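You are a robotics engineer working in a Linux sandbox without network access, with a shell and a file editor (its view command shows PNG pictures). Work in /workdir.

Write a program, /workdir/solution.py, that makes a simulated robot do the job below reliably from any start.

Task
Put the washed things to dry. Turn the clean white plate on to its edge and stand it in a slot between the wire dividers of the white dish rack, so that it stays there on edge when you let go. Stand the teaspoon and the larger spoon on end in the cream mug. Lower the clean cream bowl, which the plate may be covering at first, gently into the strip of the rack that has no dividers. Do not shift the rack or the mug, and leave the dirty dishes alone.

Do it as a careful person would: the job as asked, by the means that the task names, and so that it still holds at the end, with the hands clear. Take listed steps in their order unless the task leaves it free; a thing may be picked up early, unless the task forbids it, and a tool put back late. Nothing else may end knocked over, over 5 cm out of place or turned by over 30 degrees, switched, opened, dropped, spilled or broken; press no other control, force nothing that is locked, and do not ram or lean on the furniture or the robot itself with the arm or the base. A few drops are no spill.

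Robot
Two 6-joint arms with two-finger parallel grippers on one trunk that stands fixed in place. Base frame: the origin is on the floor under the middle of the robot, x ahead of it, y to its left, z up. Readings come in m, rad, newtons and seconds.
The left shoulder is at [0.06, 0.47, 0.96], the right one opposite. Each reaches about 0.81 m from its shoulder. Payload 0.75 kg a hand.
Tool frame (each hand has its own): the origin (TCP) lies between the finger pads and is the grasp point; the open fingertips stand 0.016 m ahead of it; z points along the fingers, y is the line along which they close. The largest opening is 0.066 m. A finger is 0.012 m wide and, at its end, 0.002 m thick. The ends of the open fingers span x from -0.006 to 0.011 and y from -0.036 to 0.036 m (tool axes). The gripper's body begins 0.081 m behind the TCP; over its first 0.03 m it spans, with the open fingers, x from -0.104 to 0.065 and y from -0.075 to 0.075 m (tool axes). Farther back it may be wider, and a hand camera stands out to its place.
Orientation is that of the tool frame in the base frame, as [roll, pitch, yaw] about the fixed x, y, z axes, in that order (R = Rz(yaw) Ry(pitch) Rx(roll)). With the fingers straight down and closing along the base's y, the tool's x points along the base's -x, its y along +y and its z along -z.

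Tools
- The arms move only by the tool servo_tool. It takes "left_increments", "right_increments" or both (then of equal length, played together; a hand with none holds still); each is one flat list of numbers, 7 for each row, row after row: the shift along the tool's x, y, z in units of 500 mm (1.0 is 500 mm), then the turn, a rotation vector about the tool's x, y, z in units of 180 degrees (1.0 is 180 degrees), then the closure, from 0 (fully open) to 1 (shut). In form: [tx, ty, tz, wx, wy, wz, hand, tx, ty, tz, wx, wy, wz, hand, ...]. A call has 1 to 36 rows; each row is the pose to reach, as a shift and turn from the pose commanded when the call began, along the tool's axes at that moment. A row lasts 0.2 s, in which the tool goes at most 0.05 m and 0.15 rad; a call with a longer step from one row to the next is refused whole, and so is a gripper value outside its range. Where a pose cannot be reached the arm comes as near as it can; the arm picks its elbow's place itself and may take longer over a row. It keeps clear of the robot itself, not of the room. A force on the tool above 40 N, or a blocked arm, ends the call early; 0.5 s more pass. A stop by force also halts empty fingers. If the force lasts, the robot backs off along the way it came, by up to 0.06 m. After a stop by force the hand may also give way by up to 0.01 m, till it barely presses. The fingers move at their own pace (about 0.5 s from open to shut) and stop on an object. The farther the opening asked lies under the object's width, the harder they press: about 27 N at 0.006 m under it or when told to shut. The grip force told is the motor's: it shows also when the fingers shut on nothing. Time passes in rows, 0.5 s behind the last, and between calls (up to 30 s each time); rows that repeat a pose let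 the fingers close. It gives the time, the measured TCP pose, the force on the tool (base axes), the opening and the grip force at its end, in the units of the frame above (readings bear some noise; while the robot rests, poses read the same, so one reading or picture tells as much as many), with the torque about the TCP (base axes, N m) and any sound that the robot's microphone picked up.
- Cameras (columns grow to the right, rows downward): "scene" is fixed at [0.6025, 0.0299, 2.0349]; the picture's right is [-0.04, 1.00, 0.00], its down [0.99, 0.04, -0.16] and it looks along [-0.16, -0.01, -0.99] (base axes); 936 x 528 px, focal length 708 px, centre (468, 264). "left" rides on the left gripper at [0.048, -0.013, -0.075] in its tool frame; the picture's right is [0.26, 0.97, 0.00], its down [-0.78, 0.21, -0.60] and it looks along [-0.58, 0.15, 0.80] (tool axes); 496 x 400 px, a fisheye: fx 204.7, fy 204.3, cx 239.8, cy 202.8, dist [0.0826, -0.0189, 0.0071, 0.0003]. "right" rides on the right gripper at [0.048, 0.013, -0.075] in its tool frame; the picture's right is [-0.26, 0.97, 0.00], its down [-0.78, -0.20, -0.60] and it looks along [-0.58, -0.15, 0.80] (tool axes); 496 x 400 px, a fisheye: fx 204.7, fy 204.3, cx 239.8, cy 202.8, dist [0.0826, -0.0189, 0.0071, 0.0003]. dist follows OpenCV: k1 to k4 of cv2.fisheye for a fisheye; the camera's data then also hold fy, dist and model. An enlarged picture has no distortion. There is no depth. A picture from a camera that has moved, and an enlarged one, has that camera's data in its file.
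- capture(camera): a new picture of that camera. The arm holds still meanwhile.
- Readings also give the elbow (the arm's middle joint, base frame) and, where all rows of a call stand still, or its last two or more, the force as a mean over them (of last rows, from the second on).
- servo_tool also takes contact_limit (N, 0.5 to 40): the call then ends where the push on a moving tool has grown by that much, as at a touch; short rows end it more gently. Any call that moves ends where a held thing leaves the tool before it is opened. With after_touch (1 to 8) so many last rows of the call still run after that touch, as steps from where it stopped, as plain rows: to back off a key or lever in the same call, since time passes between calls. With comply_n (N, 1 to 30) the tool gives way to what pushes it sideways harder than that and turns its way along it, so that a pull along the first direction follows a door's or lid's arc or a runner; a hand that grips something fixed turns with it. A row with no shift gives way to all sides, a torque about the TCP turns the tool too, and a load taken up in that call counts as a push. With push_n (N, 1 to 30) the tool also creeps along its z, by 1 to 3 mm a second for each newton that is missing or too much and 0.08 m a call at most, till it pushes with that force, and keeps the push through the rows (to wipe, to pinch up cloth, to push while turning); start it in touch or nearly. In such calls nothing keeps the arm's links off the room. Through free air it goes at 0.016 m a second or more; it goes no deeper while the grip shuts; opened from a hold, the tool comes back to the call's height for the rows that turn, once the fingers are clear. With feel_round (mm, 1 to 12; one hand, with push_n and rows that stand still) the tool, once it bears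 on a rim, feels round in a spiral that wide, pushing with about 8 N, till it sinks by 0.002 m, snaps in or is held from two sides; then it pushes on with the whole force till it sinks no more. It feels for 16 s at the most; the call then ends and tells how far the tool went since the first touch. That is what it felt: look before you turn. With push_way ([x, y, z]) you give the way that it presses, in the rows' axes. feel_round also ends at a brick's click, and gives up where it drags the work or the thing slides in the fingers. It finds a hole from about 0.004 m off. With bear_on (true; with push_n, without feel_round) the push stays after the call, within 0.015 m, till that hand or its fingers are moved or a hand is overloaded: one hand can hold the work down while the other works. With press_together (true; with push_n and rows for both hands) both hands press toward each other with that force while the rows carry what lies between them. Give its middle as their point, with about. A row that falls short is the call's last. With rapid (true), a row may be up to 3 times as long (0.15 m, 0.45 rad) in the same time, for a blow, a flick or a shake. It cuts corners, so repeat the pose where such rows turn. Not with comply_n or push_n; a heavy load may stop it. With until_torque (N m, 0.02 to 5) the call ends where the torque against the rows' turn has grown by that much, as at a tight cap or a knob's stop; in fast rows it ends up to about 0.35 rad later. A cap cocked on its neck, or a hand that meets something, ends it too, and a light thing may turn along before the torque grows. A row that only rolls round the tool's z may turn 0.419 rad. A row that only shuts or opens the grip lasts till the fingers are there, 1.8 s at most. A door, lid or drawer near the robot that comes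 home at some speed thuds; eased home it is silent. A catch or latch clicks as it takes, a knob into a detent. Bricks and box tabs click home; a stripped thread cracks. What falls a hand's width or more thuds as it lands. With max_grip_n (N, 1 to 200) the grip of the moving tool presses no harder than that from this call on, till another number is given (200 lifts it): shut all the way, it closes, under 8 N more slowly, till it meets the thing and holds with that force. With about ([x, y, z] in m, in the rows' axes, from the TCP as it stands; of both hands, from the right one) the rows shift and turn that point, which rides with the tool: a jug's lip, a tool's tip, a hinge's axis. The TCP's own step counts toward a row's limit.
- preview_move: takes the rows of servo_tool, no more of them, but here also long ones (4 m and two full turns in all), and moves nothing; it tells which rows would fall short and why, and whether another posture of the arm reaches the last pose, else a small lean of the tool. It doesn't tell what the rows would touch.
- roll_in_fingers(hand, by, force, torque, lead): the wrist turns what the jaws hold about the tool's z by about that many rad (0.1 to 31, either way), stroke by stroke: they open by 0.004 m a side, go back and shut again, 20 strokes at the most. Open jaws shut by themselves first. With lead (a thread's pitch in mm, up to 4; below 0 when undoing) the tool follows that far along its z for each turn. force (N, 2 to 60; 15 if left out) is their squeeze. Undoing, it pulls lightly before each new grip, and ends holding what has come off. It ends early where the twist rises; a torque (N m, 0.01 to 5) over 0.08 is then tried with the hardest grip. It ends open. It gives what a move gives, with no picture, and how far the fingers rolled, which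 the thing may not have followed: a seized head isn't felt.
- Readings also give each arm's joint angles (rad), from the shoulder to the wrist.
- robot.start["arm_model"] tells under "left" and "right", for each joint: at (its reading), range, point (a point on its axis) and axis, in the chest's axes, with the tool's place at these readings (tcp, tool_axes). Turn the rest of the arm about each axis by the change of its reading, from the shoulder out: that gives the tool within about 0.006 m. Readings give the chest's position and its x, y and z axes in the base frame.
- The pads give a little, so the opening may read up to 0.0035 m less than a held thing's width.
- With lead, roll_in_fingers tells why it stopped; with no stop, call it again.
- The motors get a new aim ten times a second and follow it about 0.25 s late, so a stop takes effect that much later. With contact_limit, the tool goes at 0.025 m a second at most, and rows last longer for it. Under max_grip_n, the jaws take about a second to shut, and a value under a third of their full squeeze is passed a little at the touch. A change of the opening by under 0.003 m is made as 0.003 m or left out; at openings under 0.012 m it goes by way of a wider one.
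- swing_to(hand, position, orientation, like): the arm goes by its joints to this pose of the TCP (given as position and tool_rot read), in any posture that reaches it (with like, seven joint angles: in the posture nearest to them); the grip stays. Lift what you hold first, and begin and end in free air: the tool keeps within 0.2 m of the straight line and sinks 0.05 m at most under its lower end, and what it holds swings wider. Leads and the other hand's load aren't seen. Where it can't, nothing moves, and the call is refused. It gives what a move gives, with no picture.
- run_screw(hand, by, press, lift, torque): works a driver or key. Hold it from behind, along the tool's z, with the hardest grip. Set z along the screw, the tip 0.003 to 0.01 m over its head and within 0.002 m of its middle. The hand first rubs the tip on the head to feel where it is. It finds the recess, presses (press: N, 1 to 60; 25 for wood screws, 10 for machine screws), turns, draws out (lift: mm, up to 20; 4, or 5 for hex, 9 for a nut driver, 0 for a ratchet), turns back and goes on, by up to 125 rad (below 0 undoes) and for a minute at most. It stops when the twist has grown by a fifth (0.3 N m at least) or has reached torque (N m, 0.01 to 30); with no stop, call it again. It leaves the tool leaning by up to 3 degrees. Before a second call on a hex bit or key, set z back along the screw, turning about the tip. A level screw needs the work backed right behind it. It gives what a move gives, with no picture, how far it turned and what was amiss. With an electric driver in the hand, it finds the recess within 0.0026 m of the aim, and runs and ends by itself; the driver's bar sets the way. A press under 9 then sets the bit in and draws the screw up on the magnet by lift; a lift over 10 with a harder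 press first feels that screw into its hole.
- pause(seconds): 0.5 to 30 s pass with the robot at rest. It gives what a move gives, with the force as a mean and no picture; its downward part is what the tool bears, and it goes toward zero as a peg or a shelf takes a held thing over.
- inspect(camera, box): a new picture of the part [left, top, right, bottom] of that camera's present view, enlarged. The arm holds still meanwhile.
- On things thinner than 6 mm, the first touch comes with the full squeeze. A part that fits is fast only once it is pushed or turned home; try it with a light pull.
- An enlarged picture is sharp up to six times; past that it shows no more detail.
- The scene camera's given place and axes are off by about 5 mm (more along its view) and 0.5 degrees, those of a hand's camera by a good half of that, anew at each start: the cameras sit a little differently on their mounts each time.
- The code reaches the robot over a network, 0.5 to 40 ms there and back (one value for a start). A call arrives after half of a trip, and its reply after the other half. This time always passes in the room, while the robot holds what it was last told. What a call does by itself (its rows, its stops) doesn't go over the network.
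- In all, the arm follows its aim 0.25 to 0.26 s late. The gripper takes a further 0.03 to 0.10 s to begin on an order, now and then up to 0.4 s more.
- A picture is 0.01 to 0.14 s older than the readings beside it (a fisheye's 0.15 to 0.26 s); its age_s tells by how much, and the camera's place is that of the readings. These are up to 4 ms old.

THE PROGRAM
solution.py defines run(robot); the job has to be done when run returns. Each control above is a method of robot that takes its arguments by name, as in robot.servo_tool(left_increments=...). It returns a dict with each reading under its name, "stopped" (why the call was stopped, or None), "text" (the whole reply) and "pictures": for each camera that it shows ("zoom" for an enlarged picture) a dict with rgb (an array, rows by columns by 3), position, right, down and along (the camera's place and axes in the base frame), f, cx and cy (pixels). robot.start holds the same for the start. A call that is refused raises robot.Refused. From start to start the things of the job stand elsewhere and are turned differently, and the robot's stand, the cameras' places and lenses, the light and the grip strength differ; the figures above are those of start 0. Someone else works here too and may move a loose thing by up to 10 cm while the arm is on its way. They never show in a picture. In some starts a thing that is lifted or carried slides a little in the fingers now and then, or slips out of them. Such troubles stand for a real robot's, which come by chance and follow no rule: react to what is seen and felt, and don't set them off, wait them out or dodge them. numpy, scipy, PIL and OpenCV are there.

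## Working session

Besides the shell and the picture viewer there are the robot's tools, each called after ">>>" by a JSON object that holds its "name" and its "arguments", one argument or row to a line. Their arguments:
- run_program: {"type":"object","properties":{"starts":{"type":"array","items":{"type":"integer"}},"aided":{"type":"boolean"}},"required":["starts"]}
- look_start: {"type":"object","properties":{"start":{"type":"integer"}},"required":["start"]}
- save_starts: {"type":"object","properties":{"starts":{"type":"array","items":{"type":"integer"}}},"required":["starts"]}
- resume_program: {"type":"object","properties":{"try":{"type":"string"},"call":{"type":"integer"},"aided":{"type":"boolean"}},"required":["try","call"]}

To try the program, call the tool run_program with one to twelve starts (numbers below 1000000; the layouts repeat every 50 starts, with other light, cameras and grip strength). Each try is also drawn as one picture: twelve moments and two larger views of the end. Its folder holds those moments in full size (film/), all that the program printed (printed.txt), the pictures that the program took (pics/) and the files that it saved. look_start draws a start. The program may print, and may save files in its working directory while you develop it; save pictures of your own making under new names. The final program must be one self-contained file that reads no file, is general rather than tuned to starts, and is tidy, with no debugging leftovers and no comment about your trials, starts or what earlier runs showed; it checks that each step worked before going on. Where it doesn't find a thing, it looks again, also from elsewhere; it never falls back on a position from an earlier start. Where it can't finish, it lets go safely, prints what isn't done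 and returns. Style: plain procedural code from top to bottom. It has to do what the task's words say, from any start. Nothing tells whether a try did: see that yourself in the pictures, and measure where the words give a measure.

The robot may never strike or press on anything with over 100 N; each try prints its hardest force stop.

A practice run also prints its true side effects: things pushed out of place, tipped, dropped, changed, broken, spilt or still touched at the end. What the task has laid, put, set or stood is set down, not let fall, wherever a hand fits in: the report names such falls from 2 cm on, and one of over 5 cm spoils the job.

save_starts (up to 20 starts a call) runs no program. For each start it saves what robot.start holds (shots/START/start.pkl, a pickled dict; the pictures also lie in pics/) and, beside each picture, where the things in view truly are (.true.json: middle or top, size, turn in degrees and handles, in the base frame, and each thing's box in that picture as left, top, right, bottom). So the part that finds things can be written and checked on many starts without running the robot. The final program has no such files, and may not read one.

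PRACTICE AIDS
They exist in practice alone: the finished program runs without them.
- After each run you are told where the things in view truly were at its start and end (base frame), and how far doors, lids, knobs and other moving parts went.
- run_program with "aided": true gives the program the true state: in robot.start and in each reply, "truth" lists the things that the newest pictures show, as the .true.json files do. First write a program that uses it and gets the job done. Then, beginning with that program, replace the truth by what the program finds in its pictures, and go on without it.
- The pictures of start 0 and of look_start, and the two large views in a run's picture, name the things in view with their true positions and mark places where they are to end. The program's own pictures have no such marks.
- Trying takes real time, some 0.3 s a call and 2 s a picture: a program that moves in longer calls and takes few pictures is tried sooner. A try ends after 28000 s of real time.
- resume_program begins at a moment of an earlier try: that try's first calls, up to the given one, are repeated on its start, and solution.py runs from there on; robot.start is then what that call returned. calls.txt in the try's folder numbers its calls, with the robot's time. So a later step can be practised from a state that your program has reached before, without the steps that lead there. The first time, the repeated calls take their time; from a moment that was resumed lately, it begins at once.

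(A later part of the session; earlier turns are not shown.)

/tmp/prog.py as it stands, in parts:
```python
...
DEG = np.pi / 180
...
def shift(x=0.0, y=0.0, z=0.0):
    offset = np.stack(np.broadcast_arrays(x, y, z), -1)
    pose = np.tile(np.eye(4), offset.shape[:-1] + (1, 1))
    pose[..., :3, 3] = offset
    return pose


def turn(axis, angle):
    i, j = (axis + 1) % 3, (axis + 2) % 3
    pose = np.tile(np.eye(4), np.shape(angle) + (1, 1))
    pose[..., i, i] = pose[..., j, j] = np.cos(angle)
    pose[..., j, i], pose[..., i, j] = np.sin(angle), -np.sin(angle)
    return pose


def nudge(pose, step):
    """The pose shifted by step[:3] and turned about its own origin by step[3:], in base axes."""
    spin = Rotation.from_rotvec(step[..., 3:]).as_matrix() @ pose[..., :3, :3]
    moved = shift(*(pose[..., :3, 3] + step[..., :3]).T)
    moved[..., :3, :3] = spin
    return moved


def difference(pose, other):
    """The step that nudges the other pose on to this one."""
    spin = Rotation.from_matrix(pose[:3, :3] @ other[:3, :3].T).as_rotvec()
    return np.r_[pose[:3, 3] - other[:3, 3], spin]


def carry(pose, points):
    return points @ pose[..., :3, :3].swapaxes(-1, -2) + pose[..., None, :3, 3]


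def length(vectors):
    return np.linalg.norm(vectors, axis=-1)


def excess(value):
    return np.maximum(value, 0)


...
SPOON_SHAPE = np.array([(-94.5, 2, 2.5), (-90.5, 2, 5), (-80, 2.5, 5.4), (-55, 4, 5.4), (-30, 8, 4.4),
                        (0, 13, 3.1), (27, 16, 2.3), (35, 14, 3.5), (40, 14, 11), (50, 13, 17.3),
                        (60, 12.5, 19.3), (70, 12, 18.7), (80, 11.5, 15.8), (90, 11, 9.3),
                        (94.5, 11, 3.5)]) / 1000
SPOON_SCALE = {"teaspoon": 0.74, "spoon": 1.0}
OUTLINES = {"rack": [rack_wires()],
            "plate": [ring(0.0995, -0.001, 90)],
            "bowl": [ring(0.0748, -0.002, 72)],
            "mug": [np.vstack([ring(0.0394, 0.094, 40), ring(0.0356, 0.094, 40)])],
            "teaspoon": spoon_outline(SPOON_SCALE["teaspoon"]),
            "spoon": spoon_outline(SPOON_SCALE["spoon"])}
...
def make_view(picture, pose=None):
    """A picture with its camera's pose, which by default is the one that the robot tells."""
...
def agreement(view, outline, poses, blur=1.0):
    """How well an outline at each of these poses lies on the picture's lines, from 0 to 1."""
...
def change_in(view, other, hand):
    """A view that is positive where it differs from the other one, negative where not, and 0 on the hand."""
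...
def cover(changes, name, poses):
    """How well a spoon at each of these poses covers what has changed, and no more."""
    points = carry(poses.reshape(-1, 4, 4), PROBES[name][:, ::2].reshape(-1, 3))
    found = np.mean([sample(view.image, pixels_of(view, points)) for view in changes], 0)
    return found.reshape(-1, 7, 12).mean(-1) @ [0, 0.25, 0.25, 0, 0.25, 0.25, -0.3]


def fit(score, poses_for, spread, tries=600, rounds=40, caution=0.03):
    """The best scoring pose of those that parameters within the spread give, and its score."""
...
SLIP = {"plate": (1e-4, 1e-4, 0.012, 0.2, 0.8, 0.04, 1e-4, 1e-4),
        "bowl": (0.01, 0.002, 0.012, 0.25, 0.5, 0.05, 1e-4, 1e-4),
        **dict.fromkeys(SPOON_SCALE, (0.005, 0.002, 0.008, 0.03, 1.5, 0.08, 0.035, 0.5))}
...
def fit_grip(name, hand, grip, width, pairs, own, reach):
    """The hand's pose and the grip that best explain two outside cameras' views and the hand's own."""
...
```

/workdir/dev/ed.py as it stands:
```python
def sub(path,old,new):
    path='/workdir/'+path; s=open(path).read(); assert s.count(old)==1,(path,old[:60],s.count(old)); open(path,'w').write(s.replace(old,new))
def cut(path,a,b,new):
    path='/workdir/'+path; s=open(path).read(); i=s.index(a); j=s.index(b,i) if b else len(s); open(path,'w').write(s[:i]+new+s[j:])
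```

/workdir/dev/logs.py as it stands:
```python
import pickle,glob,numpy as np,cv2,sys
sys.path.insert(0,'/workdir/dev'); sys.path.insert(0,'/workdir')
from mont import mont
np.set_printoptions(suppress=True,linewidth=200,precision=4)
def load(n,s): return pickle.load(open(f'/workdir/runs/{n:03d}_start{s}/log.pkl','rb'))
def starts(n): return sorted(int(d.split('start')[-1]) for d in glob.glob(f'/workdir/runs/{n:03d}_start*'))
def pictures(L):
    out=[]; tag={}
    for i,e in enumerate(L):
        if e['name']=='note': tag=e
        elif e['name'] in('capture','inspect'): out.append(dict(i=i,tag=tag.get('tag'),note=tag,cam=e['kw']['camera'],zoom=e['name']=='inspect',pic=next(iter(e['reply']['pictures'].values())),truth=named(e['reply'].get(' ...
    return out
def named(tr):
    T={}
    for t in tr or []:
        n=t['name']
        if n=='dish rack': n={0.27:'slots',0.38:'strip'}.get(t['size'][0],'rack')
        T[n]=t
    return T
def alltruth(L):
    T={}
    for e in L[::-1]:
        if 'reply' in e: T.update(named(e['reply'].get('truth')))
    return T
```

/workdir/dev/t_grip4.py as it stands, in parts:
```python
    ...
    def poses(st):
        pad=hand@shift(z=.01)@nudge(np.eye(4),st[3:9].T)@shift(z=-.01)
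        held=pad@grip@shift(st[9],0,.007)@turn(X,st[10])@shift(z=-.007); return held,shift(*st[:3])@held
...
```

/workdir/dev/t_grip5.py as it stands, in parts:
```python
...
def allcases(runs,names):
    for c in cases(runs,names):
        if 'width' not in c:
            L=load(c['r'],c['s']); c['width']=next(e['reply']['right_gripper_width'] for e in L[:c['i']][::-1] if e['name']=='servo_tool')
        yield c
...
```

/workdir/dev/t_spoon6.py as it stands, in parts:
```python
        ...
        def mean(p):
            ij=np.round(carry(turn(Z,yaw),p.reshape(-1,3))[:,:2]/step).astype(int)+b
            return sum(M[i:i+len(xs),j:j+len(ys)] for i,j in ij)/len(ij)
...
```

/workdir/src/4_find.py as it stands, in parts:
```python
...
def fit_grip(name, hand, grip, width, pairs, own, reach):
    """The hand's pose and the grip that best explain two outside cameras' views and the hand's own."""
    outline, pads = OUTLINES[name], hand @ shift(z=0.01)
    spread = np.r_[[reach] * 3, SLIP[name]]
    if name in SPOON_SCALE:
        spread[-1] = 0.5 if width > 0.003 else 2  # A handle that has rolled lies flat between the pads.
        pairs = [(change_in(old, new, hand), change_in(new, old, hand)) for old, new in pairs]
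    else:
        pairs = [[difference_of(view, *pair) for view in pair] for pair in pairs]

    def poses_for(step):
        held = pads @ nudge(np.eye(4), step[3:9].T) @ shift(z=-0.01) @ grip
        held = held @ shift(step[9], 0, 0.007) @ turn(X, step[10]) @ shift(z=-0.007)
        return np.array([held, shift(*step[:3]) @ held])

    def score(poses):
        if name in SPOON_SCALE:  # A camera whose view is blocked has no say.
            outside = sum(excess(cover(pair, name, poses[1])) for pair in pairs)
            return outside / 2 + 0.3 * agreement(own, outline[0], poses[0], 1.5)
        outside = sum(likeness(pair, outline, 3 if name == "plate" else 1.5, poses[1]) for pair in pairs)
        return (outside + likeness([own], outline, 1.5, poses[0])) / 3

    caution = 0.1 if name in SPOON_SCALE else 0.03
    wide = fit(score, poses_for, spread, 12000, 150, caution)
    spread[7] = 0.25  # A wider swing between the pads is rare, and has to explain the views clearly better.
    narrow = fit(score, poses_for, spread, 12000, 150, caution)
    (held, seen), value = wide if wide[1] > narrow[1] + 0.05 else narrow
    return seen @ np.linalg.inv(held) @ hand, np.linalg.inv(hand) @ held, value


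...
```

```bash
cd /workdir && cat dev/v_grip.py; cat dev/t_grip5.py; ls dev | tr '\n' ' '
```

```text
"""v_grip.py run s:k ... : draws spoon fits: green before, red fitted, blue true axis"""
import sys; sys.path.insert(0,'/workdir/dev')
from t_grip5 import *
ims=[]
for arg in sys.argv[2:]:
    s,k=map(int,arg.split(':')); c=next(c for c in allcases([int(sys.argv[1])],None) if c['s']==s and c['k']==k); n=c['thing']
    pairs=[[make_view(*v) for v in p] for p in c['pairs']]; own=make_view(*c['own'])
    h,g,v=fit_grip(n,c['hand_pose'],c['grip'],c['width'],pairs,own,c['reach']); print(arg,'%.2f'%v,tip(c,c['fix']@h@g),c['true'])
    t=c['true']; ax=np.array(t['centre'])-t.get('handles',[[0,0,0]])[0]; ax/=length(ax); A=carry(np.linalg.inv(c['fix']),t['centre']+np.outer([-.09,.09],ax)*SPOON_SCALE.get(n,1))
    def show(w,P,img):
        kk=480/max(img.shape[:2]); im=cv2.resize(img,None,fx=kk,fy=kk,interpolation=cv2.INTER_CUBIC)
        draw(w,OUTLINES[n],c['hand_pose']@c['grip'],im,kk,(0,255,0)); draw(w,[strokes(A,.01)],np.eye(4),im,kk,(255,0,0)); ims.append(draw(w,OUTLINES[n],P,im,kk))
    for w,P in((pairs[0][1],h@g),(pairs[1][1],h@g),(own,c['hand_pose']@g)): show(w,P,w.picture['rgb'][:,:,::-1].copy())
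    if len(sys.argv)==3:
        for w,o in((pairs[0][1],pairs[0][0]),(pairs[1][1],pairs[1][0]),(pairs[0][0],pairs[0][1])):
            show(w,h@g,np.uint8(np.clip(difference_of(w,o,w).image,0,255))[:,:,::-1].copy() if n in HEIGHTS else cv2.cvtColor(np.uint8((change_in(w,o,c['hand_pose']).image+.4)*255),cv2.COLOR_GRAY2BGR))
mont(ims,'/workdir/view/a.png',3,1)
"""t_grip5.py "[runs]" [dish] : replays fit_grip as it is in src"""
import sys; sys.path.insert(0,'/workdir/dev')
from t_grip import *
def tip(c,P):
    t=c['true']; n=c['thing']
    if not t or 'centre' not in t: return '?'
    if n in HEIGHTS: return str(((P@OFF[n])[:3,3]*1e3-np.array(t['centre'])*1e3).round())
    ax=np.array(t['centre'])-t['handles'][0]; ax/=length(ax); k=SPOON_SCALE[n]
    m=carry(P,np.array([[0.07*k,0,.011*k]]))[0]-t['centre']-.07*k*ax; return 'bowl%3.0f,%4.0f a%2.0f'%(length(m[:2])*1e3,m[2]*1e3,np.degrees(np.arccos(np.clip(ax@P[:3,0],-1,1))))
def allcases(runs,names):
    for c in cases(runs,names):
        if 'width' not in c:
            L=load(c['r'],c['s']); c['width']=next(e['reply']['right_gripper_width'] for e in L[:c['i']][::-1] if e['name']=='servo_tool')
        yield c
def one(c):
    pairs=[[make_view(*v) for v in p] for p in c['pairs']]; own=make_view(*c['own']); n=c['thing']; t=time.time()
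    if 'blind' in sys.argv: pairs[1][0].image=pairs[1][1].image
    h,g,v=fit_grip(n,c['hand_pose'],c['grip'],c['width'],pairs,own,c['reach'] if n in HEIGHTS else .015); d=difference(g,c['grip'])
    return '%d:%3d:%d %s w%4.1f '%(c['r'],c['s'],c['k'],n[:3],c['width']*1e3)+tip(c,c['fix']@c['hand_pose']@c['grip'])+' -> %.2f '%v+tip(c,c['fix']@h@g)+' rot %s'%(d[3:]/DEG).round().astype(int)
if __name__=='__main__':
    from multiprocessing import Pool
    print('\n'.join(Pool(2).map(one,list(allcases(eval(sys.argv[1]),HEIGHTS if 'dish' in sys.argv else SPOON_SCALE)))))
__pycache__ aided.py build.py cal.py callno.py calls.py diag.py ed.py err14.pkl err22.pkl err4.pkl errexp.py exp.py gather.py geo.py grasps.py hook.py inmug.py insert.py kin.py lg.py lineups.py logs.py map0.pkl mk_checks.py mk_surveys.py mkset.py mont.py moved.py outs.py plate_end.py poses6.pkl rackfit.py reg.py rel.py res.py resume.txt rock.py scenes.pkl set1.pkl shifts.py show.py showlog.py slips.py solution_run040.py sum.py t_bowl.py t_bowl2.py t_clear.py t_err.py t_err2.py t_find.py t_force.py t_glance.py t_grip.py t_grip2.py t_grip3.py t_grip4.py t_grip5.py t_hand.py t_held.py t_inplace.py t_mount.py t_mug.py t_picks.py t_plan.py t_plate.py t_plate2.py t_rack.py t_rack2.py t_rack3.py t_rec5.py t_rec6.py t_route.py t_side.py t_sight.py t_sight2.py t_sight3.py t_sight4.py t_sight5.py t_slots.py t_spoon.py t_spoon2.py t_spoon3.py t_spoon4.py t_spoon5.py t_spoon6.py t_stand.py t_stand2.py t_tilt.py tips.py top.py torq.py track.py truth.py v_grip.py wind.py x_resume.py x_tilt.py 
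```

```bash
cd /workdir && export OMP_NUM_THREADS=1 && time python3 dev/v_grip.py 46 153:1
```

```text
153:1 0.31 bowl 96,  50 a61 {'name': 'teaspoon', 'centre': [0.486, -0.418, 1.104], 'size': [0.14, 0.029, 0.014], 'yaw': -77.0, 'tilt': 100, 'foot_top_z': [1.032, 1.175], 'handles': [[0.485, -0.412, 1.122]]}
real	0m1.390s
user	0m1.110s
sys	0m0.233s
```

View /workdir/view/a.png

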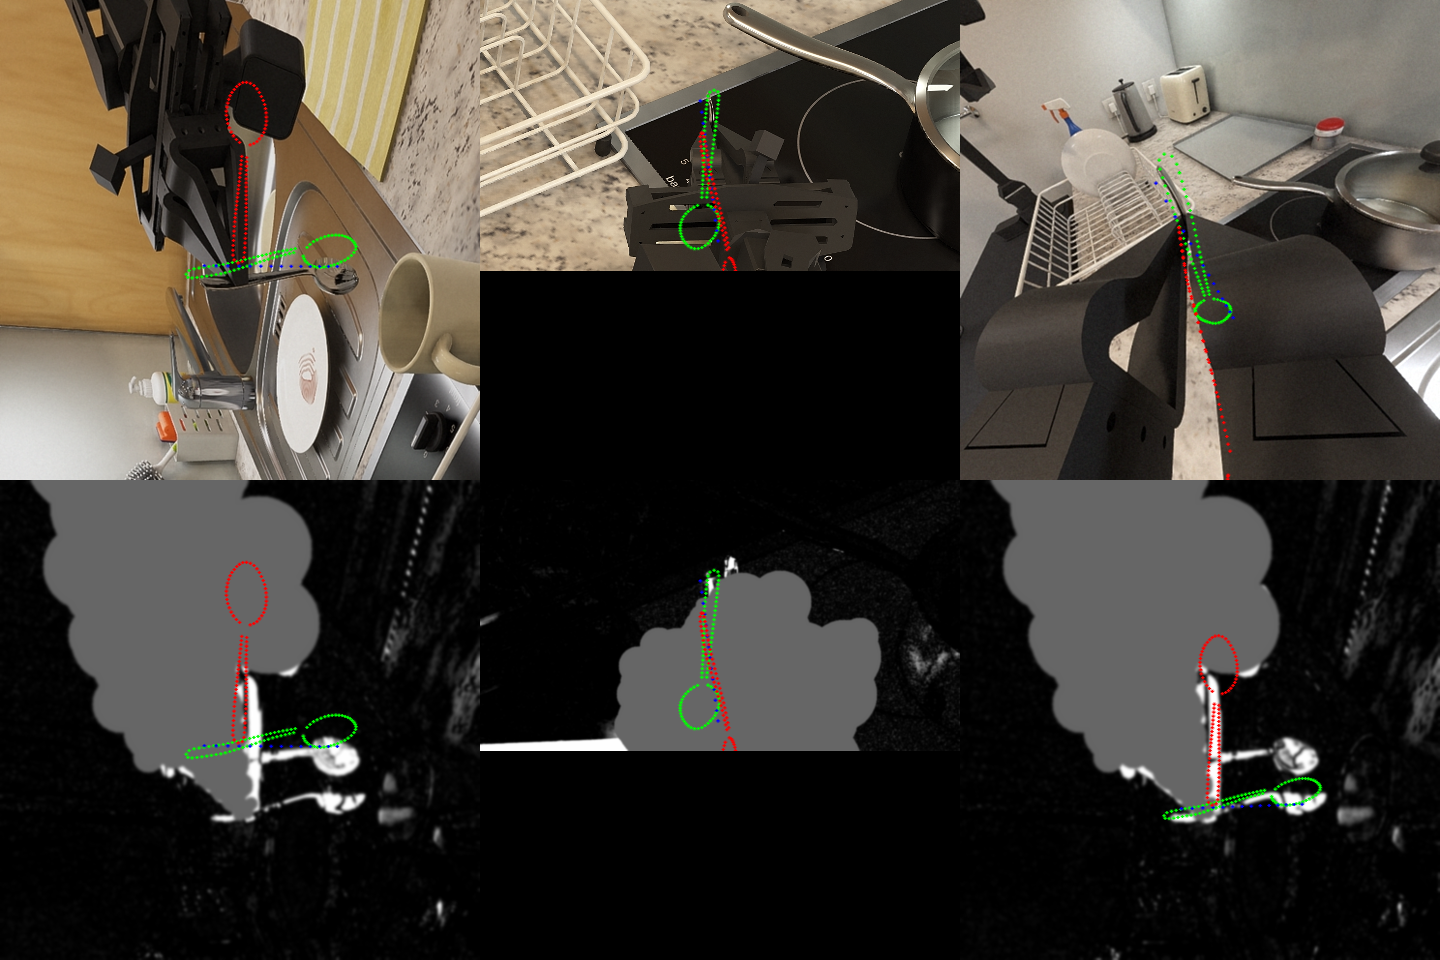

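```bash
cd /workdir && cat dev/t_grip.py; ls runs | cut -d_ -f1 | uniq -c | tr '\n' ' '; df -h /workdir /tmp | tail -2; free -g | head -2
```

```text
"""t_grip.py run start k : draws the k-th grip fit (green: before, red: fitted)"""
import sys; sys.path.insert(0,'/workdir/dev')
from t_hand import *
OFF={'plate':shift(z=-.01),'bowl':shift(z=-.034),'spoon':shift(z=.009),'teaspoon':shift(z=.007)}
def first_fix(L):
    s=next(named(e['reply'].get('truth'))['strip'] for e in L if 'strip' in named(e.get('reply',{}).get('truth'))); r=next(e['things']['rack'] for e in L if 'things' in e)
    return shift(*s['top'][:2],.9)@turn(Z,(s['yaw']+90)*DEG)@shift(.083)@np.linalg.inv(shift(*r[:2,3],.9)@turn(Z,np.arctan2(r[1,0],r[0,0])))
def cases(runs,names=None):
  for r in runs:
    for s in starts(r):
        try: L=load(r,s)
        except Exception: continue
        fix=L[-1].get('fix'); k=0
        if r>=25: fix=first_fix(L)
        for i,e in enumerate(L):
            if e.get('tag')=='fit_grip':
                k+=1
                if names and e['thing'] not in names: continue
                yield dict(e,r=r,s=s,k=k-1,i=i,fix=fix)
def build_views(c):
    pairs=[]
    for p in c['pairs']:
        old,new=[make_view(*v) for v in p]; old.image=new.image=new.image-old.image+128; pairs.append((old,new))
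    return pairs,make_view(*c['own'])
def err(c,P): return ((c['fix']@P@OFF[c['thing']])[:3,3]-c['true']['centre'])*1000
if __name__=='__main__':
    ims=[];lab=[]
    for arg in sys.argv[2:]:
        s,k=map(int,arg.split(':')); c=next(c for c in cases([int(sys.argv[1])]) if c['s']==s and c['k']==k); pairs,own=build_views(c); n=c['thing']
        h,g,v=fit_grip(n,c['hand_pose'],c['grip'],pairs,own,c['reach']); print(arg,n,'%.2f'%v,err(c,c['hand_pose']@c['grip']).round(),err(c,h@g).round(),c['reach'],c['true'].get('tilt'))
        for w,P in((pairs[0][1],h@g),(pairs[1][1],h@g),(own,c['hand_pose']@g)):
            kk=480/max(w.image.shape[:2]); im=cv2.resize((np.clip(w.image,0,255).astype(np.uint8) if '-diff' in lab else w.picture['rgb'])[:,:,::-1].copy(),None,fx=kk,fy=kk,interpolation=cv2.INTER_CUBIC)
            draw(w,OUTLINES[n],c['hand_pose']@c['grip'],im,kk,(0,255,0)); ims.append(draw(w,OUTLINES[n],P,im,kk))
    mont(ims,'/workdir/view/a.png',3,1)
      1 003       1 004       1 005       1 006       1 007       1 008       1 009       1 010       2 011       6 012       1 013       3 014       1 015       6 016       1 017       4 018       4 019       6 020       1 021       8 022       6 023       7 024       6 025       1 027       6 028       1 029       6 030       4 031       6 032       6 033       8 034       1 035      10 036       1 037      10 038      12 039      10 040       3 041       1 042       1 043      12 044      10 045      12 046 /dev/vda        252G   21G   61G  26% /
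/dev/vda        252G   21G   61G  26% /
               total        used        free      shared  buff/cache   available
Mem:               3           0           2           0           1           3
```

```bash
cd /workdir && export OMP_NUM_THREADS=1 && cat > dev/mk_grips.py <<'E'
"""mk_grips.py: stores each logged spoon grip fit as /tmp/grips/RUN_START_K.pkl"""
import sys,os,pickle; sys.path.insert(0,'/workdir/dev')
from t_grip5 import *
os.makedirs('/tmp/grips',exist_ok=True)
for r in map(int,sys.argv[1:]):
    for c in allcases([r],SPOON_SCALE):
        if c['true'] and 'centre' in c['true'] and 'handles' in c['true']: pickle.dump(c,open('/tmp/grips/%d_%d_%d.pkl'%(c['r'],c['s'],c['k']),'wb'))
E
time python3 dev/mk_grips.py 25 28 30 31 32 33 34 36 38 39 41 44 45 46; ls /tmp/grips | wc -l; du -sh /tmp/grips
```

```text
239
1.2G	/tmp/grips
real	0m9.086s
user	0m5.720s
sys	0m2.973s
```

```bash
cd /workdir && export OMP_NUM_THREADS=1 && cat > dev/t_grip6.py <<'E'
"""t_grip6.py TAG [reach]: replays all stored spoon grip fits with src; result in /tmp/g_TAG.pkl"""
import sys,os,pickle,glob; sys.path.insert(0,'/workdir/dev')
from t_grip5 import *
def errs(c,P):
    t=c['true']; ax=np.array(t['centre'])-t['handles'][0]; ax/=length(ax); k=SPOON_SCALE[c['thing']]
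    m=carry(P,np.array([[0.07*k,0,.011*k]]))[0]-t['centre']-.07*k*ax; return length(m[:2])*1e3,m[2]*1e3,np.degrees(np.arccos(np.clip(ax@P[:3,0],-1,1)))
def one(f):
    c=pickle.load(open(f,'rb')); n=c['thing']; pairs=[[make_view(*v) for v in p] for p in c['pairs']]; own=make_view(*c['own'])
    reach=max(c['reach'],float(sys.argv[2])) if len(sys.argv)>2 else c['reach']
    h,g,v=fit_grip(n,c['hand_pose'],c['grip'],c['width'],pairs,own,reach); d=difference(g,c['grip'])
    return os.path.basename(f)[:-4],n[:3],c['width']*1e3,c['reach'],errs(c,c['fix']@c['hand_pose']@c['grip']),v,errs(c,c['fix']@h@g),length(d[3:])/DEG,difference(h,c['hand_pose'])[:3]*1e3
def report(R):
    e=np.array([r[6][0] for r in R]); v=np.array([r[5] for r in R])
    print('n %d  xy err median %.1f p90 %.1f  >10: %d  >20: %d  score<.3: %d <.2: %d'%(len(e),np.median(e),np.percentile(e,90),(e>10).sum(),(e>20).sum(),(v<.3).sum(),(v<.2).sum()))
    for r in R:
        if r[6][0]>12 or r[5]<.3 or r[4][2]>25: print('%-9s %s w%4.1f r%.3f before %3.0f,%4.0f a%2.0f -> %.2f %3.0f,%4.0f a%2.0f rot %d'%(*r[:4],*r[4],r[5],*r[6],r[7]))
if __name__=='__main__':
    from multiprocessing import Pool
    R=Pool(2).map(one,sorted(glob.glob('/tmp/grips/*.pkl'))); pickle.dump(R,open('/tmp/g_%s.pkl'%sys.argv[1],'wb')); report(R)
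E
time python3 dev/t_grip6.py base
```

```text
n 239  xy err median 4.6 p90 10.5  >10: 29  >20: 5  score<.3: 7 <.2: 0
30_39_5   tea w 1.5 r0.005 before  24,  22 a 8 -> 0.26  42,  14 a22 rot 105
32_65_2   spo w 9.2 r0.015 before   8,   9 a 2 -> 0.37  14, -11 a 5 rot 4
33_68_2   tea w 7.3 r0.005 before   5,  -3 a 3 -> 0.33  13,  -0 a 9 rot 6
34_100_2  spo w 9.7 r0.015 before  14,  14 a 5 -> 0.40  15,   1 a 3 rot 6
38_121_1  tea w 6.8 r0.015 before  10,   1 a 7 -> 0.29  12,   1 a 7 rot 22
38_121_3  spo w10.4 r0.005 before  66,  13 a28 -> 0.41   4,  -4 a 2 rot 28
38_122_2  spo w 1.8 r0.005 before  23,   5 a10 -> 0.48  15,  -1 a13 rot 72
39_136_2  spo w 1.5 r0.015 before  88,   9 a42 -> 0.40   6,   1 a11 rot 110
39_136_3  spo w 1.5 r0.015 before  74,  32 a38 -> 0.34   5,  -7 a 8 rot 117
39_136_4  spo w 1.5 r0.015 before  83,  37 a43 -> 0.40   8,  -4 a 5 rot 97
41_95_1   tea w 6.7 r0.005 before  11,  -5 a 4 -> 0.49  14,  -1 a 5 rot 9
41_95_2   tea w 0.6 r0.005 before  23, 123 a18 -> 0.47  40,  84 a22 rot 35
44_140_1  tea w 7.1 r0.005 before   6,   3 a 2 -> 0.42  16,  -2 a 6 rot 6
44_142_2  spo w 7.4 r0.005 before  19,  -6 a 6 -> 0.57  14,  -7 a 1 rot 6
44_143_1  tea w 6.4 r0.015 before   0,   4 a 1 -> 0.26   1,  -3 a 3 rot 3
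44_143_2  tea w 6.2 r0.015 before   0,   4 a 1 -> 0.28   4,   1 a 2 rot 15
44_143_3  tea w 6.2 r0.015 before   2,   4 a 3 -> 0.28   2,  -2 a 2 rot 6
44_95_1   tea w 1.3 r0.005 before  16,  -0 a10 -> 0.26  15, -37 a13 rot 62
44_95_2   tea w 1.3 r0.005 before  14,   2 a11 -> 0.29  30,  -7 a20 rot 88
46_153_1  tea w 1.4 r0.005 before  13,   0 a12 -> 0.31  93,  50 a60 rot 107
46_153_2  tea w 1.4 r0.005 before  14,   3 a11 -> 0.32  98,  41 a57 rot 110
real	1m23.710s
user	2m38.931s
sys	0m5.023s
```

```bash
cd /workdir && export OMP_NUM_THREADS=1 && cp -r src src_old9 && cat > dev/t_grip7.py <<'E'
"""t_grip7.py: variants of the fit for rolled handles"""
import sys,os,pickle,glob; sys.path.insert(0,'/workdir/dev')
from t_grip6 import *
def prep(c):
    pairs=[[make_view(*v) for v in p] for p in c['pairs']]; hand=c['hand_pose']
    return [(change_in(old,new,hand),change_in(new,old,hand)) for old,new in pairs],make_view(*c['own'])
def fit2(c,pairs,own,sy,sz,explicit=False):
    name,hand,grip=c['thing'],c['hand_pose'],c['grip']; outline,pads=OUTLINES[name],hand@shift(z=.01)
    spread=np.r_[[c['reach']]*3,SLIP[name]]; spread[-1]=2; spread[4]=sy; spread[8]=sz
    along,height,_=SPOON_SHAPE.T*SPOON_SCALE[name]; place=np.linalg.inv(grip)[0,3]
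    def poses_for(step):
        held=pads@nudge(np.eye(4),step[3:9].T)@shift(z=-.01)@grip
        if explicit:
            s=place-step[9]; h=np.interp(s,along,height); slope=(np.interp(s+.008,along,height)-np.interp(s-.008,along,height))/.016
            held=held@shift(place,0,.007)@turn(X,np.sign(step[10])*np.pi/2)@turn(Y,slope)@shift(-s,0,-h)
        else: held=held@shift(step[9],0,.007)@turn(X,step[10])@shift(z=-.007)
        return np.array([held,shift(*step[:3])@held])
    def score(poses):
        return sum(excess(cover(pair,name,poses[1])) for pair in pairs)/2+.3*agreement(own,outline[0],poses[0],1.5)
    wide=fit(score,poses_for,spread,12000,150,.1); spread[7]=.25; narrow=fit(score,poses_for,spread,12000,150,.1)
    (held,seen),value=wide if wide[1]>narrow[1]+.05 else narrow
    return '%.2f/%.2f %3.0f,%4.0f a%2.0f'%(wide[1],narrow[1],*errs(c,c['fix']@seen))
def two(f):
    c=pickle.load(open(f,'rb'))
    if c['width']>.003: return
    pairs,own=prep(c)
    return '%-9s w%.1f | '%(os.path.basename(f)[:-4],c['width']*1e3)+' | '.join(fit2(c,pairs,own,*a) for a in((.002,.08),(.006,.3),(.002,.08,True),(.003,.12,True)))
if __name__=='__main__':
    from multiprocessing import Pool
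    print('\n'.join(filter(None,Pool(2).map(two,sorted(glob.glob('/tmp/grips/*.pkl'))))))
E
time python3 dev/t_grip7.py
```

```text
25_27_2   w1.8 | 0.42/0.42   3,  -3 a 5 | 0.44/0.43   5,  -6 a 4 | 0.43/0.43  14, -12 a 1 | 0.43/0.43   6,  -3 a 2
30_36_2   w1.8 | 0.45/0.45   6, -10 a 5 | 0.45/0.45   3, -10 a 3 | 0.44/0.44   4,  -5 a 3 | 0.44/0.44   4,  -8 a 3
30_36_3   w1.8 | 0.39/0.38   8,  -5 a 6 | 0.38/0.41   6,  -6 a 2 | 0.39/0.39   5,  -5 a 1 | 0.39/0.39   7,  -5 a 1
30_36_4   w1.8 | 0.38/0.37  10,  -2 a 7 | 0.42/0.43   6,  -4 a 3 | 0.40/0.41   5,  -3 a 2 | 0.40/0.41   5,  -4 a 2
30_36_5   w1.8 | 0.36/0.37   8,  -3 a 6 | 0.42/0.43   5,  -5 a 2 | 0.42/0.42   2,  -4 a 0 | 0.41/0.42   3,  -4 a 0
30_39_1   w1.5 | 0.32/0.32   5,   2 a 3 | 0.36/0.34  43,  -9 a15 | 0.32/0.33   8,   6 a 7 | 0.35/0.33   9,   7 a 7
30_39_2   w1.5 | 0.36/0.36   2,  -2 a 2 | 0.38/0.37   5,   0 a 5 | 0.40/0.40  11,   6 a 2 | 0.40/0.40  10,   6 a 3
30_39_3   w1.5 | 0.31/0.34   2,  -6 a 4 | 0.38/0.34   2,  -5 a 6 | 0.36/0.33  14,   5 a 2 | 0.36/0.33  16,   6 a 1
30_39_4   w1.5 | 0.41/0.38  10,  11 a 3 | 0.43/0.42   7,  -1 a 8 | 0.44/0.44  15,   5 a 2 | 0.43/0.44  15,   6 a 2
30_39_5   w1.5 | 0.25/0.19  42,  14 a23 | 0.25/0.21  41, -11 a11 | 0.23/0.18  27, -14 a 5 | 0.29/0.23  38, -27 a13
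30_39_6   w1.5 | 0.38/0.38   1,   1 a 2 | 0.39/0.38   2,   2 a 3 | 0.40/0.40   6,   5 a 4 | 0.40/0.40   6,   5 a 4
30_39_7   w1.5 | 0.28/0.33   5,  -2 a 6 | 0.34/0.32   5,  -2 a 7 | 0.35/0.36  10,   5 a 5 | 0.35/0.35  11,   5 a 6
33_80_1   w1.5 | 0.50/0.48   8,  -7 a 4 | 0.57/0.56   5,  -5 a 1 | 0.57/0.57   5,  -6 a 4 | 0.57/0.57   5,  -5 a 4
34_68_2   w2.0 | 0.40/0.39   3,  -9 a10 | 0.47/0.47   3,  -7 a 4 | 0.47/0.46   4,  -7 a 1 | 0.46/0.46   4,  -6 a 1
36_114_1  w1.3 | 0.49/0.48   5,  -7 a 4 | 0.53/0.53   2,  -7 a 2 | 0.53/0.53   2,  -7 a 2 | 0.53/0.53   2,  -7 a 2
38_122_2  w1.8 | 0.49/0.52   9,   1 a 9 | 0.52/0.52   5,   3 a 8 | 0.50/0.48   5,   6 a 7 | 0.52/0.52   8,   1 a 9
39_130_1  w1.7 | 0.46/0.49  11, -12 a 8 | 0.52/0.52  11, -12 a 9 | 0.51/0.51   7,  -8 a 1 | 0.51/0.51   7,  -8 a 1
39_134_2  w1.8 | 0.35/0.27  12,   2 a 4 | 0.36/0.28  10,   2 a 3 | 0.32/0.27  29,  12 a20 | 0.33/0.27   9,   2 a 3
39_136_2  w1.5 | 0.40/0.20   6,  -9 a12 | 0.41/0.20   7,   2 a 3 | 0.44/0.21   6,   5 a 3 | 0.46/0.21   6,   5 a 3
39_136_3  w1.5 | 0.35/0.20  11, -10 a 6 | 0.40/0.20   5,  -4 a 3 | 0.38/0.21   3,  -4 a 1 | 0.38/0.21   3,  -4 a 1
39_136_4  w1.5 | 0.38/0.19   5,  -9 a12 | 0.45/0.19   5,  -2 a 2 | 0.45/0.21   4,  -3 a 1 | 0.45/0.18   4,  -3 a 1
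41_95_2   w0.6 | 0.47/0.48  40,  83 a21 | 0.58/0.60  61,  80 a28 | 0.46/0.46  45,  83 a26 | 0.62/0.63  45,  81 a23
44_142_1  w1.4 | 0.44/0.44  12,  -7 a 7 | 0.51/0.51  13,  -8 a 3 | 0.51/0.51  14,  -8 a 2 | 0.51/0.51  14,  -8 a 3
44_95_1   w1.3 | 0.27/0.27   9, -39 a10 | 0.29/0.32  10, -17 a 7 | 0.31/0.30  20, -16 a16 | 0.33/0.31  19, -22 a16
44_95_2   w1.3 | 0.30/0.30  30,  -3 a21 | 0.28/0.30   8,  -3 a11 | 0.31/0.32  27, -22 a19 | 0.30/0.32  28, -20 a19
46_153_1  w1.4 | 0.31/0.24  94,  51 a61 | 0.31/0.27  20,  -3 a15 | 0.30/0.28  14,  -4 a 7 | 0.30/0.27  14,  -4 a 7
46_153_2  w1.4 | 0.32/0.27 100,  41 a58 | 0.32/0.37   8,  -7 a 9 | 0.30/0.36   9,  -6 a 5 | 0.32/0.36  10,  -6 a 6
real	0m30.545s
user	0m57.196s
sys	0m0.718s
```

```bash
cd /workdir && export OMP_NUM_THREADS=1 && cat > dev/t_grip8.py <<'E'
import sys; sys.path.insert(0,'/workdir/dev')
from t_grip7 import *
V=[(.002,.08),(.004,.2),(.006,.22),(.006,.3),(.003,.12,True)]
def three(f):
    c=pickle.load(open(f,'rb'))
    if not .001<c['width']<.003: return
    pairs,own=prep(c); out=[]
    for a in V:
        o=[]
        for _ in range(3):
            s=fit2(c,pairs,own,*a).replace(',',' ').replace('/',' ').replace('a',' ').split(); w,n,xy,z,an=map(float,s); o.append((w if w>n+.05 else n,xy,an))
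        out.append(o)
    return out
if __name__=='__main__':
    from multiprocessing import Pool
    A=np.array(list(filter(None,Pool(2).map(three,sorted(glob.glob('/tmp/grips/*.pkl'))))))
    for i,a in enumerate(V):
        v,xy,an=A[:,i].reshape(-1,3).T; ok=v>.3
        print(a,'score %.3f accepted %d of %d; xy median %.1f  >12: %d >20: %d (all: >20: %d) angle %.1f'%(v.mean(),ok.sum(),len(v),np.median(xy[ok]),(xy[ok]>12).sum(),(xy[ok]>20).sum(),(xy>20).sum(),np.median(an)))
E
time python3 dev/t_grip8.py
```

```text
(0.002, 0.08) score 0.379 accepted 67 of 78; xy median 7.0  >12: 11 >20: 5 (all: >20: 12) angle 6.5
(0.004, 0.2) score 0.402 accepted 69 of 78; xy median 5.0  >12: 3 >20: 1 (all: >20: 4) angle 3.5
(0.006, 0.22) score 0.406 accepted 71 of 78; xy median 6.0  >12: 6 >20: 3 (all: >20: 6) angle 4.0
(0.006, 0.3) score 0.409 accepted 71 of 78; xy median 6.0  >12: 10 >20: 7 (all: >20: 10) angle 4.0
(0.003, 0.12, True) score 0.410 accepted 73 of 78; xy median 6.0  >12: 14 >20: 5 (all: >20: 8) angle 3.0
real	1m41.036s
user	3m18.221s
sys	0m0.850s
```

```bash
cd /workdir && export OMP_NUM_THREADS=1 && python3 - <<'E'
import sys; sys.path.insert(0,'dev')
from ed import sub
sub('src/4_find.py','''        spread[-1] = 0.5 if width > 0.003 else 2  # A handle that has rolled lies flat between the pads.
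''','''        if width < 0.003:  # The handle has rolled: it lies flat between the pads, and askew by its bend.
            spread[[4, 8, 10]] = 0.004, 0.2, 2
''')
E
cat > dev/bowls.py <<'E'
"""bowls.py runs: the bowl's true way down, in the rack's frame at the start of that way"""
import sys; sys.path.insert(0,'/workdir/dev')
from logs import *
for r in map(int,sys.argv[1:]):
  for s in starts(r):
    try: L=load(r,s)
    except Exception: continue
    T={}; way=[]; last=max([i for i,e in enumerate(L) if e.get('tag')=='fit_grip' and e['thing']=='bowl'] or [None])
    if last is None: continue
    for i,e in enumerate(L):
        T.update(named(e.get('reply',{}).get('truth')))
        if i==last:
            yaw=np.radians(T['strip']['yaw']+90); R=np.array([[np.cos(yaw),np.sin(yaw),0],[-np.sin(yaw),np.cos(yaw),0],[0,0,1]]); c=np.array(T['strip']['top'])+.083*R[0]; c[2]=T['strip']['top'][2]-.024; s0=np.array(T['strip']['top'])
        if i>last and e['name']=='servo_tool': way.append(np.r_[R@(T['cereal bowl']['centre']-c)*1e3,T['cereal bowl'].get('tilt',0)])
    way=np.array(way); o=''
    for z in(125,105,92,82,72):
        k=np.argmax(way[:,2]<z); o+=' %4.0f t%2d'%(way[k,0],way[k,3]) if way[k,2]<z else '    -    '
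    d=R@(T['strip']['top']-s0)*1e3
    print('%d:%3d yaw%4.0f'%(r,s,(np.degrees(yaw)+180)%360-180),o,'| end %3.0f %4.0f z%2.0f t%2d | rack %2.0f %2.0f'%(*way[-1],*d[:2]))
E
python3 dev/bowls.py 34 36 38 39 44 45 46
```

```text
34: 61 yaw  90   -66 t13  -66 t13  -70 t12  -74 t 9  -77 t 0 | end -76   42 z56 t 3 | rack  2  3
34: 68 yaw   4   -68 t17  -74 t14  -78 t 8  -75 t14  -70 t23 | end -71  -62 z71 t23 | rack  0  0
34:100 yaw   0   -68 t13  -71 t12  -76 t 7  -79 t 2  -79 t 4 | end -78  -32 z58 t 0 | rack  0  0
34:101 yaw 175   -67 t14  -70 t13  -74 t11  -78 t 6  -83 t 2 | end -81 -121 z58 t 0 | rack -3  1
34:103 yaw   0   -66 t13  -67 t13  -75 t 9  -77 t 5  -78 t 1 | end -77  -26 z58 t 0 | rack  0  0
34:104 yaw   0   -69 t14  -67 t15  -73 t12  -76 t 7  -78 t 3 | end -77 -122 z58 t 0 | rack  0  0
34:105 yaw   0   -71 t13  -71 t14  -76 t10  -78 t 4  -80 t 1 | end -80 -126 z58 t 0 | rack -2 -1
36:106 yaw-179   -68 t13  -68 t13  -75 t10  -79 t 3  -82 t 4 | end -79 -120 z58 t 0 | rack -2  0
36:107 yaw   0   -65 t13  -66 t13  -75 t 7  -77 t 5  -76 t 3 | end -76 -120 z58 t 0 | rack  0  0
36:108 yaw   0   -64 t12  -67 t12  -71 t 9  -78 t 2  -77 t 1 | end -77  -30 z58 t 0 | rack  0  0
36:109 yaw   0   -67 t13  -68 t13  -75 t11  -77 t 5  -78 t 1 | end -77  -27 z58 t 0 | rack  0  0
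36:110 yaw   0   -68 t11  -69 t11  -76 t 8  -77 t 4  -78 t 2 | end -77  -26 z58 t 0 | rack  0  0
36:112 yaw   0   -65 t11  -64 t12  -73 t 8  -76 t 5  -76 t 1 | end -75    3 z58 t 0 | rack  0  0
36:113 yaw   0   -67 t12  -65 t12  -76 t 8  -77 t 5  -78 t 1 | end -77  -28 z58 t 0 | rack  0  0
36:114 yaw  -4   -69 t13  -70 t12  -75 t 9  -77 t 3  -78 t 1 | end -77 -121 z58 t 0 | rack  0  0
36:116 yaw   1   -68 t14  -71 t13  -75 t 9  -78 t 3  -78 t 4 | end -78   -3 z60 t 4 | rack -1 -1
36:117 yaw   0   -68 t12  -68 t12  -76 t 8  -78 t 4  -79 t 1 | end -79  -64 z58 t 0 | rack -1 -6
38:118 yaw   4   -69 t17  -70 t17  -78 t13  -79 t 9  -80 t 5 | end -79  -26 z60 t 5 | rack  0  0
38:119 yaw  -6   -66 t16  -66 t16  -75 t10  -77 t 6  -77 t 4 | end -76 -123 z58 t 0 | rack -1 -2
38:120 yaw   0   -69 t12  -69 t11  -75 t 8  -78 t 3  -78 t 1 | end -77  -29 z58 t 0 | rack  0  0
38:121 yaw   0   -66 t14  -68 t14  -75 t10  -77 t 6  -78 t 3 | end -77 -127 z58 t 0 | rack  0  0
38:122 yaw   0   -68 t12  -69 t11  -76 t 8  -77 t 4  -76 t 4 | end -76 -122 z58 t 0 | rack  0  0
38:123 yaw   1   -70 t 7  -74 t 6  -80 t 5  -81 t 7  -80 t 7 | end -77 -117 z59 t 1 | rack  0  0
38:124 yaw   0   -71 t13  -74 t12  -76 t 9  -79 t 3  -79 t 2 | end -78  -63 z58 t 0 | rack -1  0
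38:125 yaw 174   -61 t11  -64 t10  -70 t 8  -74 t 5  -76 t 2 | end -78 -119 z52 t 0 | rack -2 -1
38:126 yaw   0   -70 t13  -69 t13  -74 t11  -77 t 5  -79 t 0 | end -80  -63 z58 t 0 | rack -3 -1
38:127 yaw-174   -62 t 8  -64 t 8  -66 t 7  -73 t 5  -76 t 2 | end -73 -129 z51 t 5 | rack  0  0
39:128 yaw   0   -67 t13  -68 t12  -75 t 9  -78 t 3  -78 t 1 | end -77  -27 z58 t 0 | rack  0  0
39:129 yaw   0   -72 t11  -71 t12  -76 t 7  -78 t 2  -78 t 0 | end -77  -31 z58 t 0 | rack  0  0
39:130 yaw   0   -70 t12  -71 t12  -76 t 8  -79 t 2  -79 t 0 | end -78    0 z58 t 0 | rack  0  0
39:131 yaw   0   -68 t11  -71 t10  -77 t 6  -79 t 0  -79 t 2 | end -77 -124 z58 t 0 | rack  0  0
39:132 yaw   0   -68 t12  -67 t12  -75 t 9  -76 t 7  -78 t 1 | end -77  -27 z58 t 0 | rack  0  0
39:133 yaw   0   -69 t13  -70 t13  -76 t 9  -77 t 5  -79 t 1 | end -78  -28 z58 t 0 | rack -1 -4
39:134 yaw   0   -67 t13  -68 t13  -75 t 9  -77 t 4  -78 t 2 | end -77  -62 z58 t 0 | rack  0  0
39:135 yaw-176   -70 t15  -71 t16  -73 t13  -80 t 7  -84 t 2 | end -81 -124 z58 t 0 | rack -4  1
39:136 yaw   0   -69 t12  -68 t12  -75 t 8  -79 t 3  -79 t 1 | end -77  -29 z58 t 0 | rack  0  0
39:137 yaw   1   -70 t14  -70 t14  -75 t11  -80 t 7  -80 t 3 | end -81 -119 z60 t 5 | rack -1  1
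39:138 yaw   0   -66 t13  -68 t12  -75 t 9  -77 t 5  -78 t 2 | end -77 -122 z58 t 0 | rack  0  0
39:139 yaw   0   -66 t13  -71 t12  -75 t 9  -77 t 5  -78 t 1 | end -77  -30 z58 t 0 | rack  0  0
44: 45 yaw   0   -69 t12  -71 t12  -75 t 9  -79 t 4  -79 t 7 | end -75 -126 z58 t 0 | rack  0  0
44: 95 yaw  -1   -68 t12  -69 t12  -74 t 9  -77 t 4  -78 t 2 | end -77 -115 z58 t 0 | rack  0  0
44:140 yaw   3   -71 t14  -75 t12  -81 t 8  -82 t 2  -81 t 3 | end -80 -124 z65 t 5 | rack  0  0
44:141 yaw   0   -56 t13  -63 t11  -68 t 8  -67 t 9  -62 t28 | end -59 -124 z68 t21 | rack  0  0
44:142 yaw   2   -70 t12  -70 t12  -75 t 9  -77 t 5  -78 t 1 | end -77 -122 z58 t 0 | rack  0  0
44:143 yaw   0   -69 t13  -69 t12  -75 t 9  -78 t 3  -78 t 1 | end -77  -30 z58 t 0 | rack  0  0
44:144 yaw   3   -69 t13  -69 t13  -75 t 8  -78 t 3  -80 t 4 | end -79 -126 z58 t 0 | rack  0  0
44:145 yaw   0   -68 t15  -67 t14  -76 t10  -78 t 6  -78 t 4 | end -78 -123 z58 t 0 | rack  0 -1
44:146 yaw   0   -71 t13  -68 t12  -77 t 7  -79 t 1  -79 t 3 | end -78  -33 z58 t 0 | rack  0  0
44:147 yaw   0   -66 t13  -66 t12  -76 t 7  -78 t 3  -77 t 2 | end -77  -62 z58 t 0 | rack  0  0
44:148 yaw 177   -65 t12  -68 t11  -73 t 9  -77 t 1  -77 t 1 | end -75 -120 z58 t 0 | rack  0  0
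44:195 yaw   0   -66 t13  -67 t13  -75 t 9  -78 t 4  -77 t 2 | end -76 -124 z58 t 0 | rack  0  0
45:137 yaw   1   -70 t13  -70 t13  -76 t 9  -78 t 4  -79 t 1 | end -78 -124 z58 t 0 | rack  0  0
45:140 yaw   3   -64 t13  -62 t12  -68 t10  -74 t 6  -75 t 2 | end -74 -124 z58 t 0 | rack  0  0
45:141 yaw   0   -64 t13  -64 t13  -72 t 9  -76 t 5  -78 t 1 | end -76 -126 z58 t 0 | rack  0  0
45:154 yaw   0   -68 t12  -69 t12  -71 t12  -76 t 7  -78 t 3 | end -78 -124 z58 t 0 | rack  0 -2
45:168 yaw   4   -71 t17  -69 t17  -79 t12  -81 t 8  -80 t 6 | end -78  -58 z61 t 5 | rack  0  0
45:173 yaw   1   -67 t11  -66 t11  -74 t 8  -78 t 2  -77 t 1 | end -76 -124 z58 t 0 | rack  0  0
45:187 yaw   1   -65 t14  -68 t13  -76 t 9  -78 t 3  -77 t 2 | end -76 -124 z58 t 0 | rack  0  0
45:190 yaw   3   -69 t12  -70 t12  -74 t10  -80 t 6  -81 t 2 | end -76 -122 z58 t 0 | rack  0  0
45:192 yaw   2   -64 t14  -64 t14  -73 t 9  -75 t 6  -77 t 2 | end -75 -126 z58 t 0 | rack  0  0
45:194 yaw   3   -69 t11  -69 t11  -75 t 8  -78 t 2  -78 t 2 | end -77 -127 z58 t 0 | rack  0  0
46:150 yaw   0   -65 t13  -68 t13  -75 t 8  -78 t 2  -78 t 1 | end -77  -29 z58 t 0 | rack  0  0
46:151 yaw 175   -67 t14  -69 t14  -74 t12  -81 t 4  -81 t 2 | end -80 -122 z58 t 0 | rack -2  1
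46:152 yaw   0   -71 t13  -71 t12  -76 t 8  -78 t 2  -78 t 0 | end -77  -59 z58 t 0 | rack  0  0
46:153 yaw   0   -65 t13  -66 t12  -74 t10  -76 t 7  -72 t15 | end -64  -25 z68 t20 | rack  0  0
46:155 yaw   0   -64 t13  -63 t13  -72 t 9  -76 t 4  -77 t 1 | end -74 -130 z58 t 0 | rack  0 -2
46:156 yaw-179   -67 t13  -67 t13  -76 t 8  -78 t 3  -79 t 1 | end -77 -121 z58 t 0 | rack  0  0
46:157 yaw   0   -67 t12  -66 t12  -67 t13  -74 t11  -77 t10 | end -77 -125 z58 t 0 | rack  0  0
46:158 yaw   0   -67 t12  -67 t12  -75 t 8  -76 t 6  -78 t 0 | end -77  -58 z58 t 0 | rack  0  0
46:159 yaw   0   -71 t12  -70 t12  -77 t 6  -79 t 2  -79 t 3 | end -79  -35 z58 t 0 | rack -2 -6
46:160 yaw   0   -68 t13  -67 t13  -75 t10  -77 t 5  -78 t 1 | end -77  -58 z58 t 0 | rack  0  0
46:162 yaw   0   -68 t13  -67 t13  -75 t 8  -77 t 4  -78 t 2 | end -77  -30 z58 t 0 | rack  0  0
46:163 yaw   0   -66 t12  -67 t12  -74 t 8  -77 t 4  -78 t 1 | end -77  -29 z58 t 0 | rack  0  0
```

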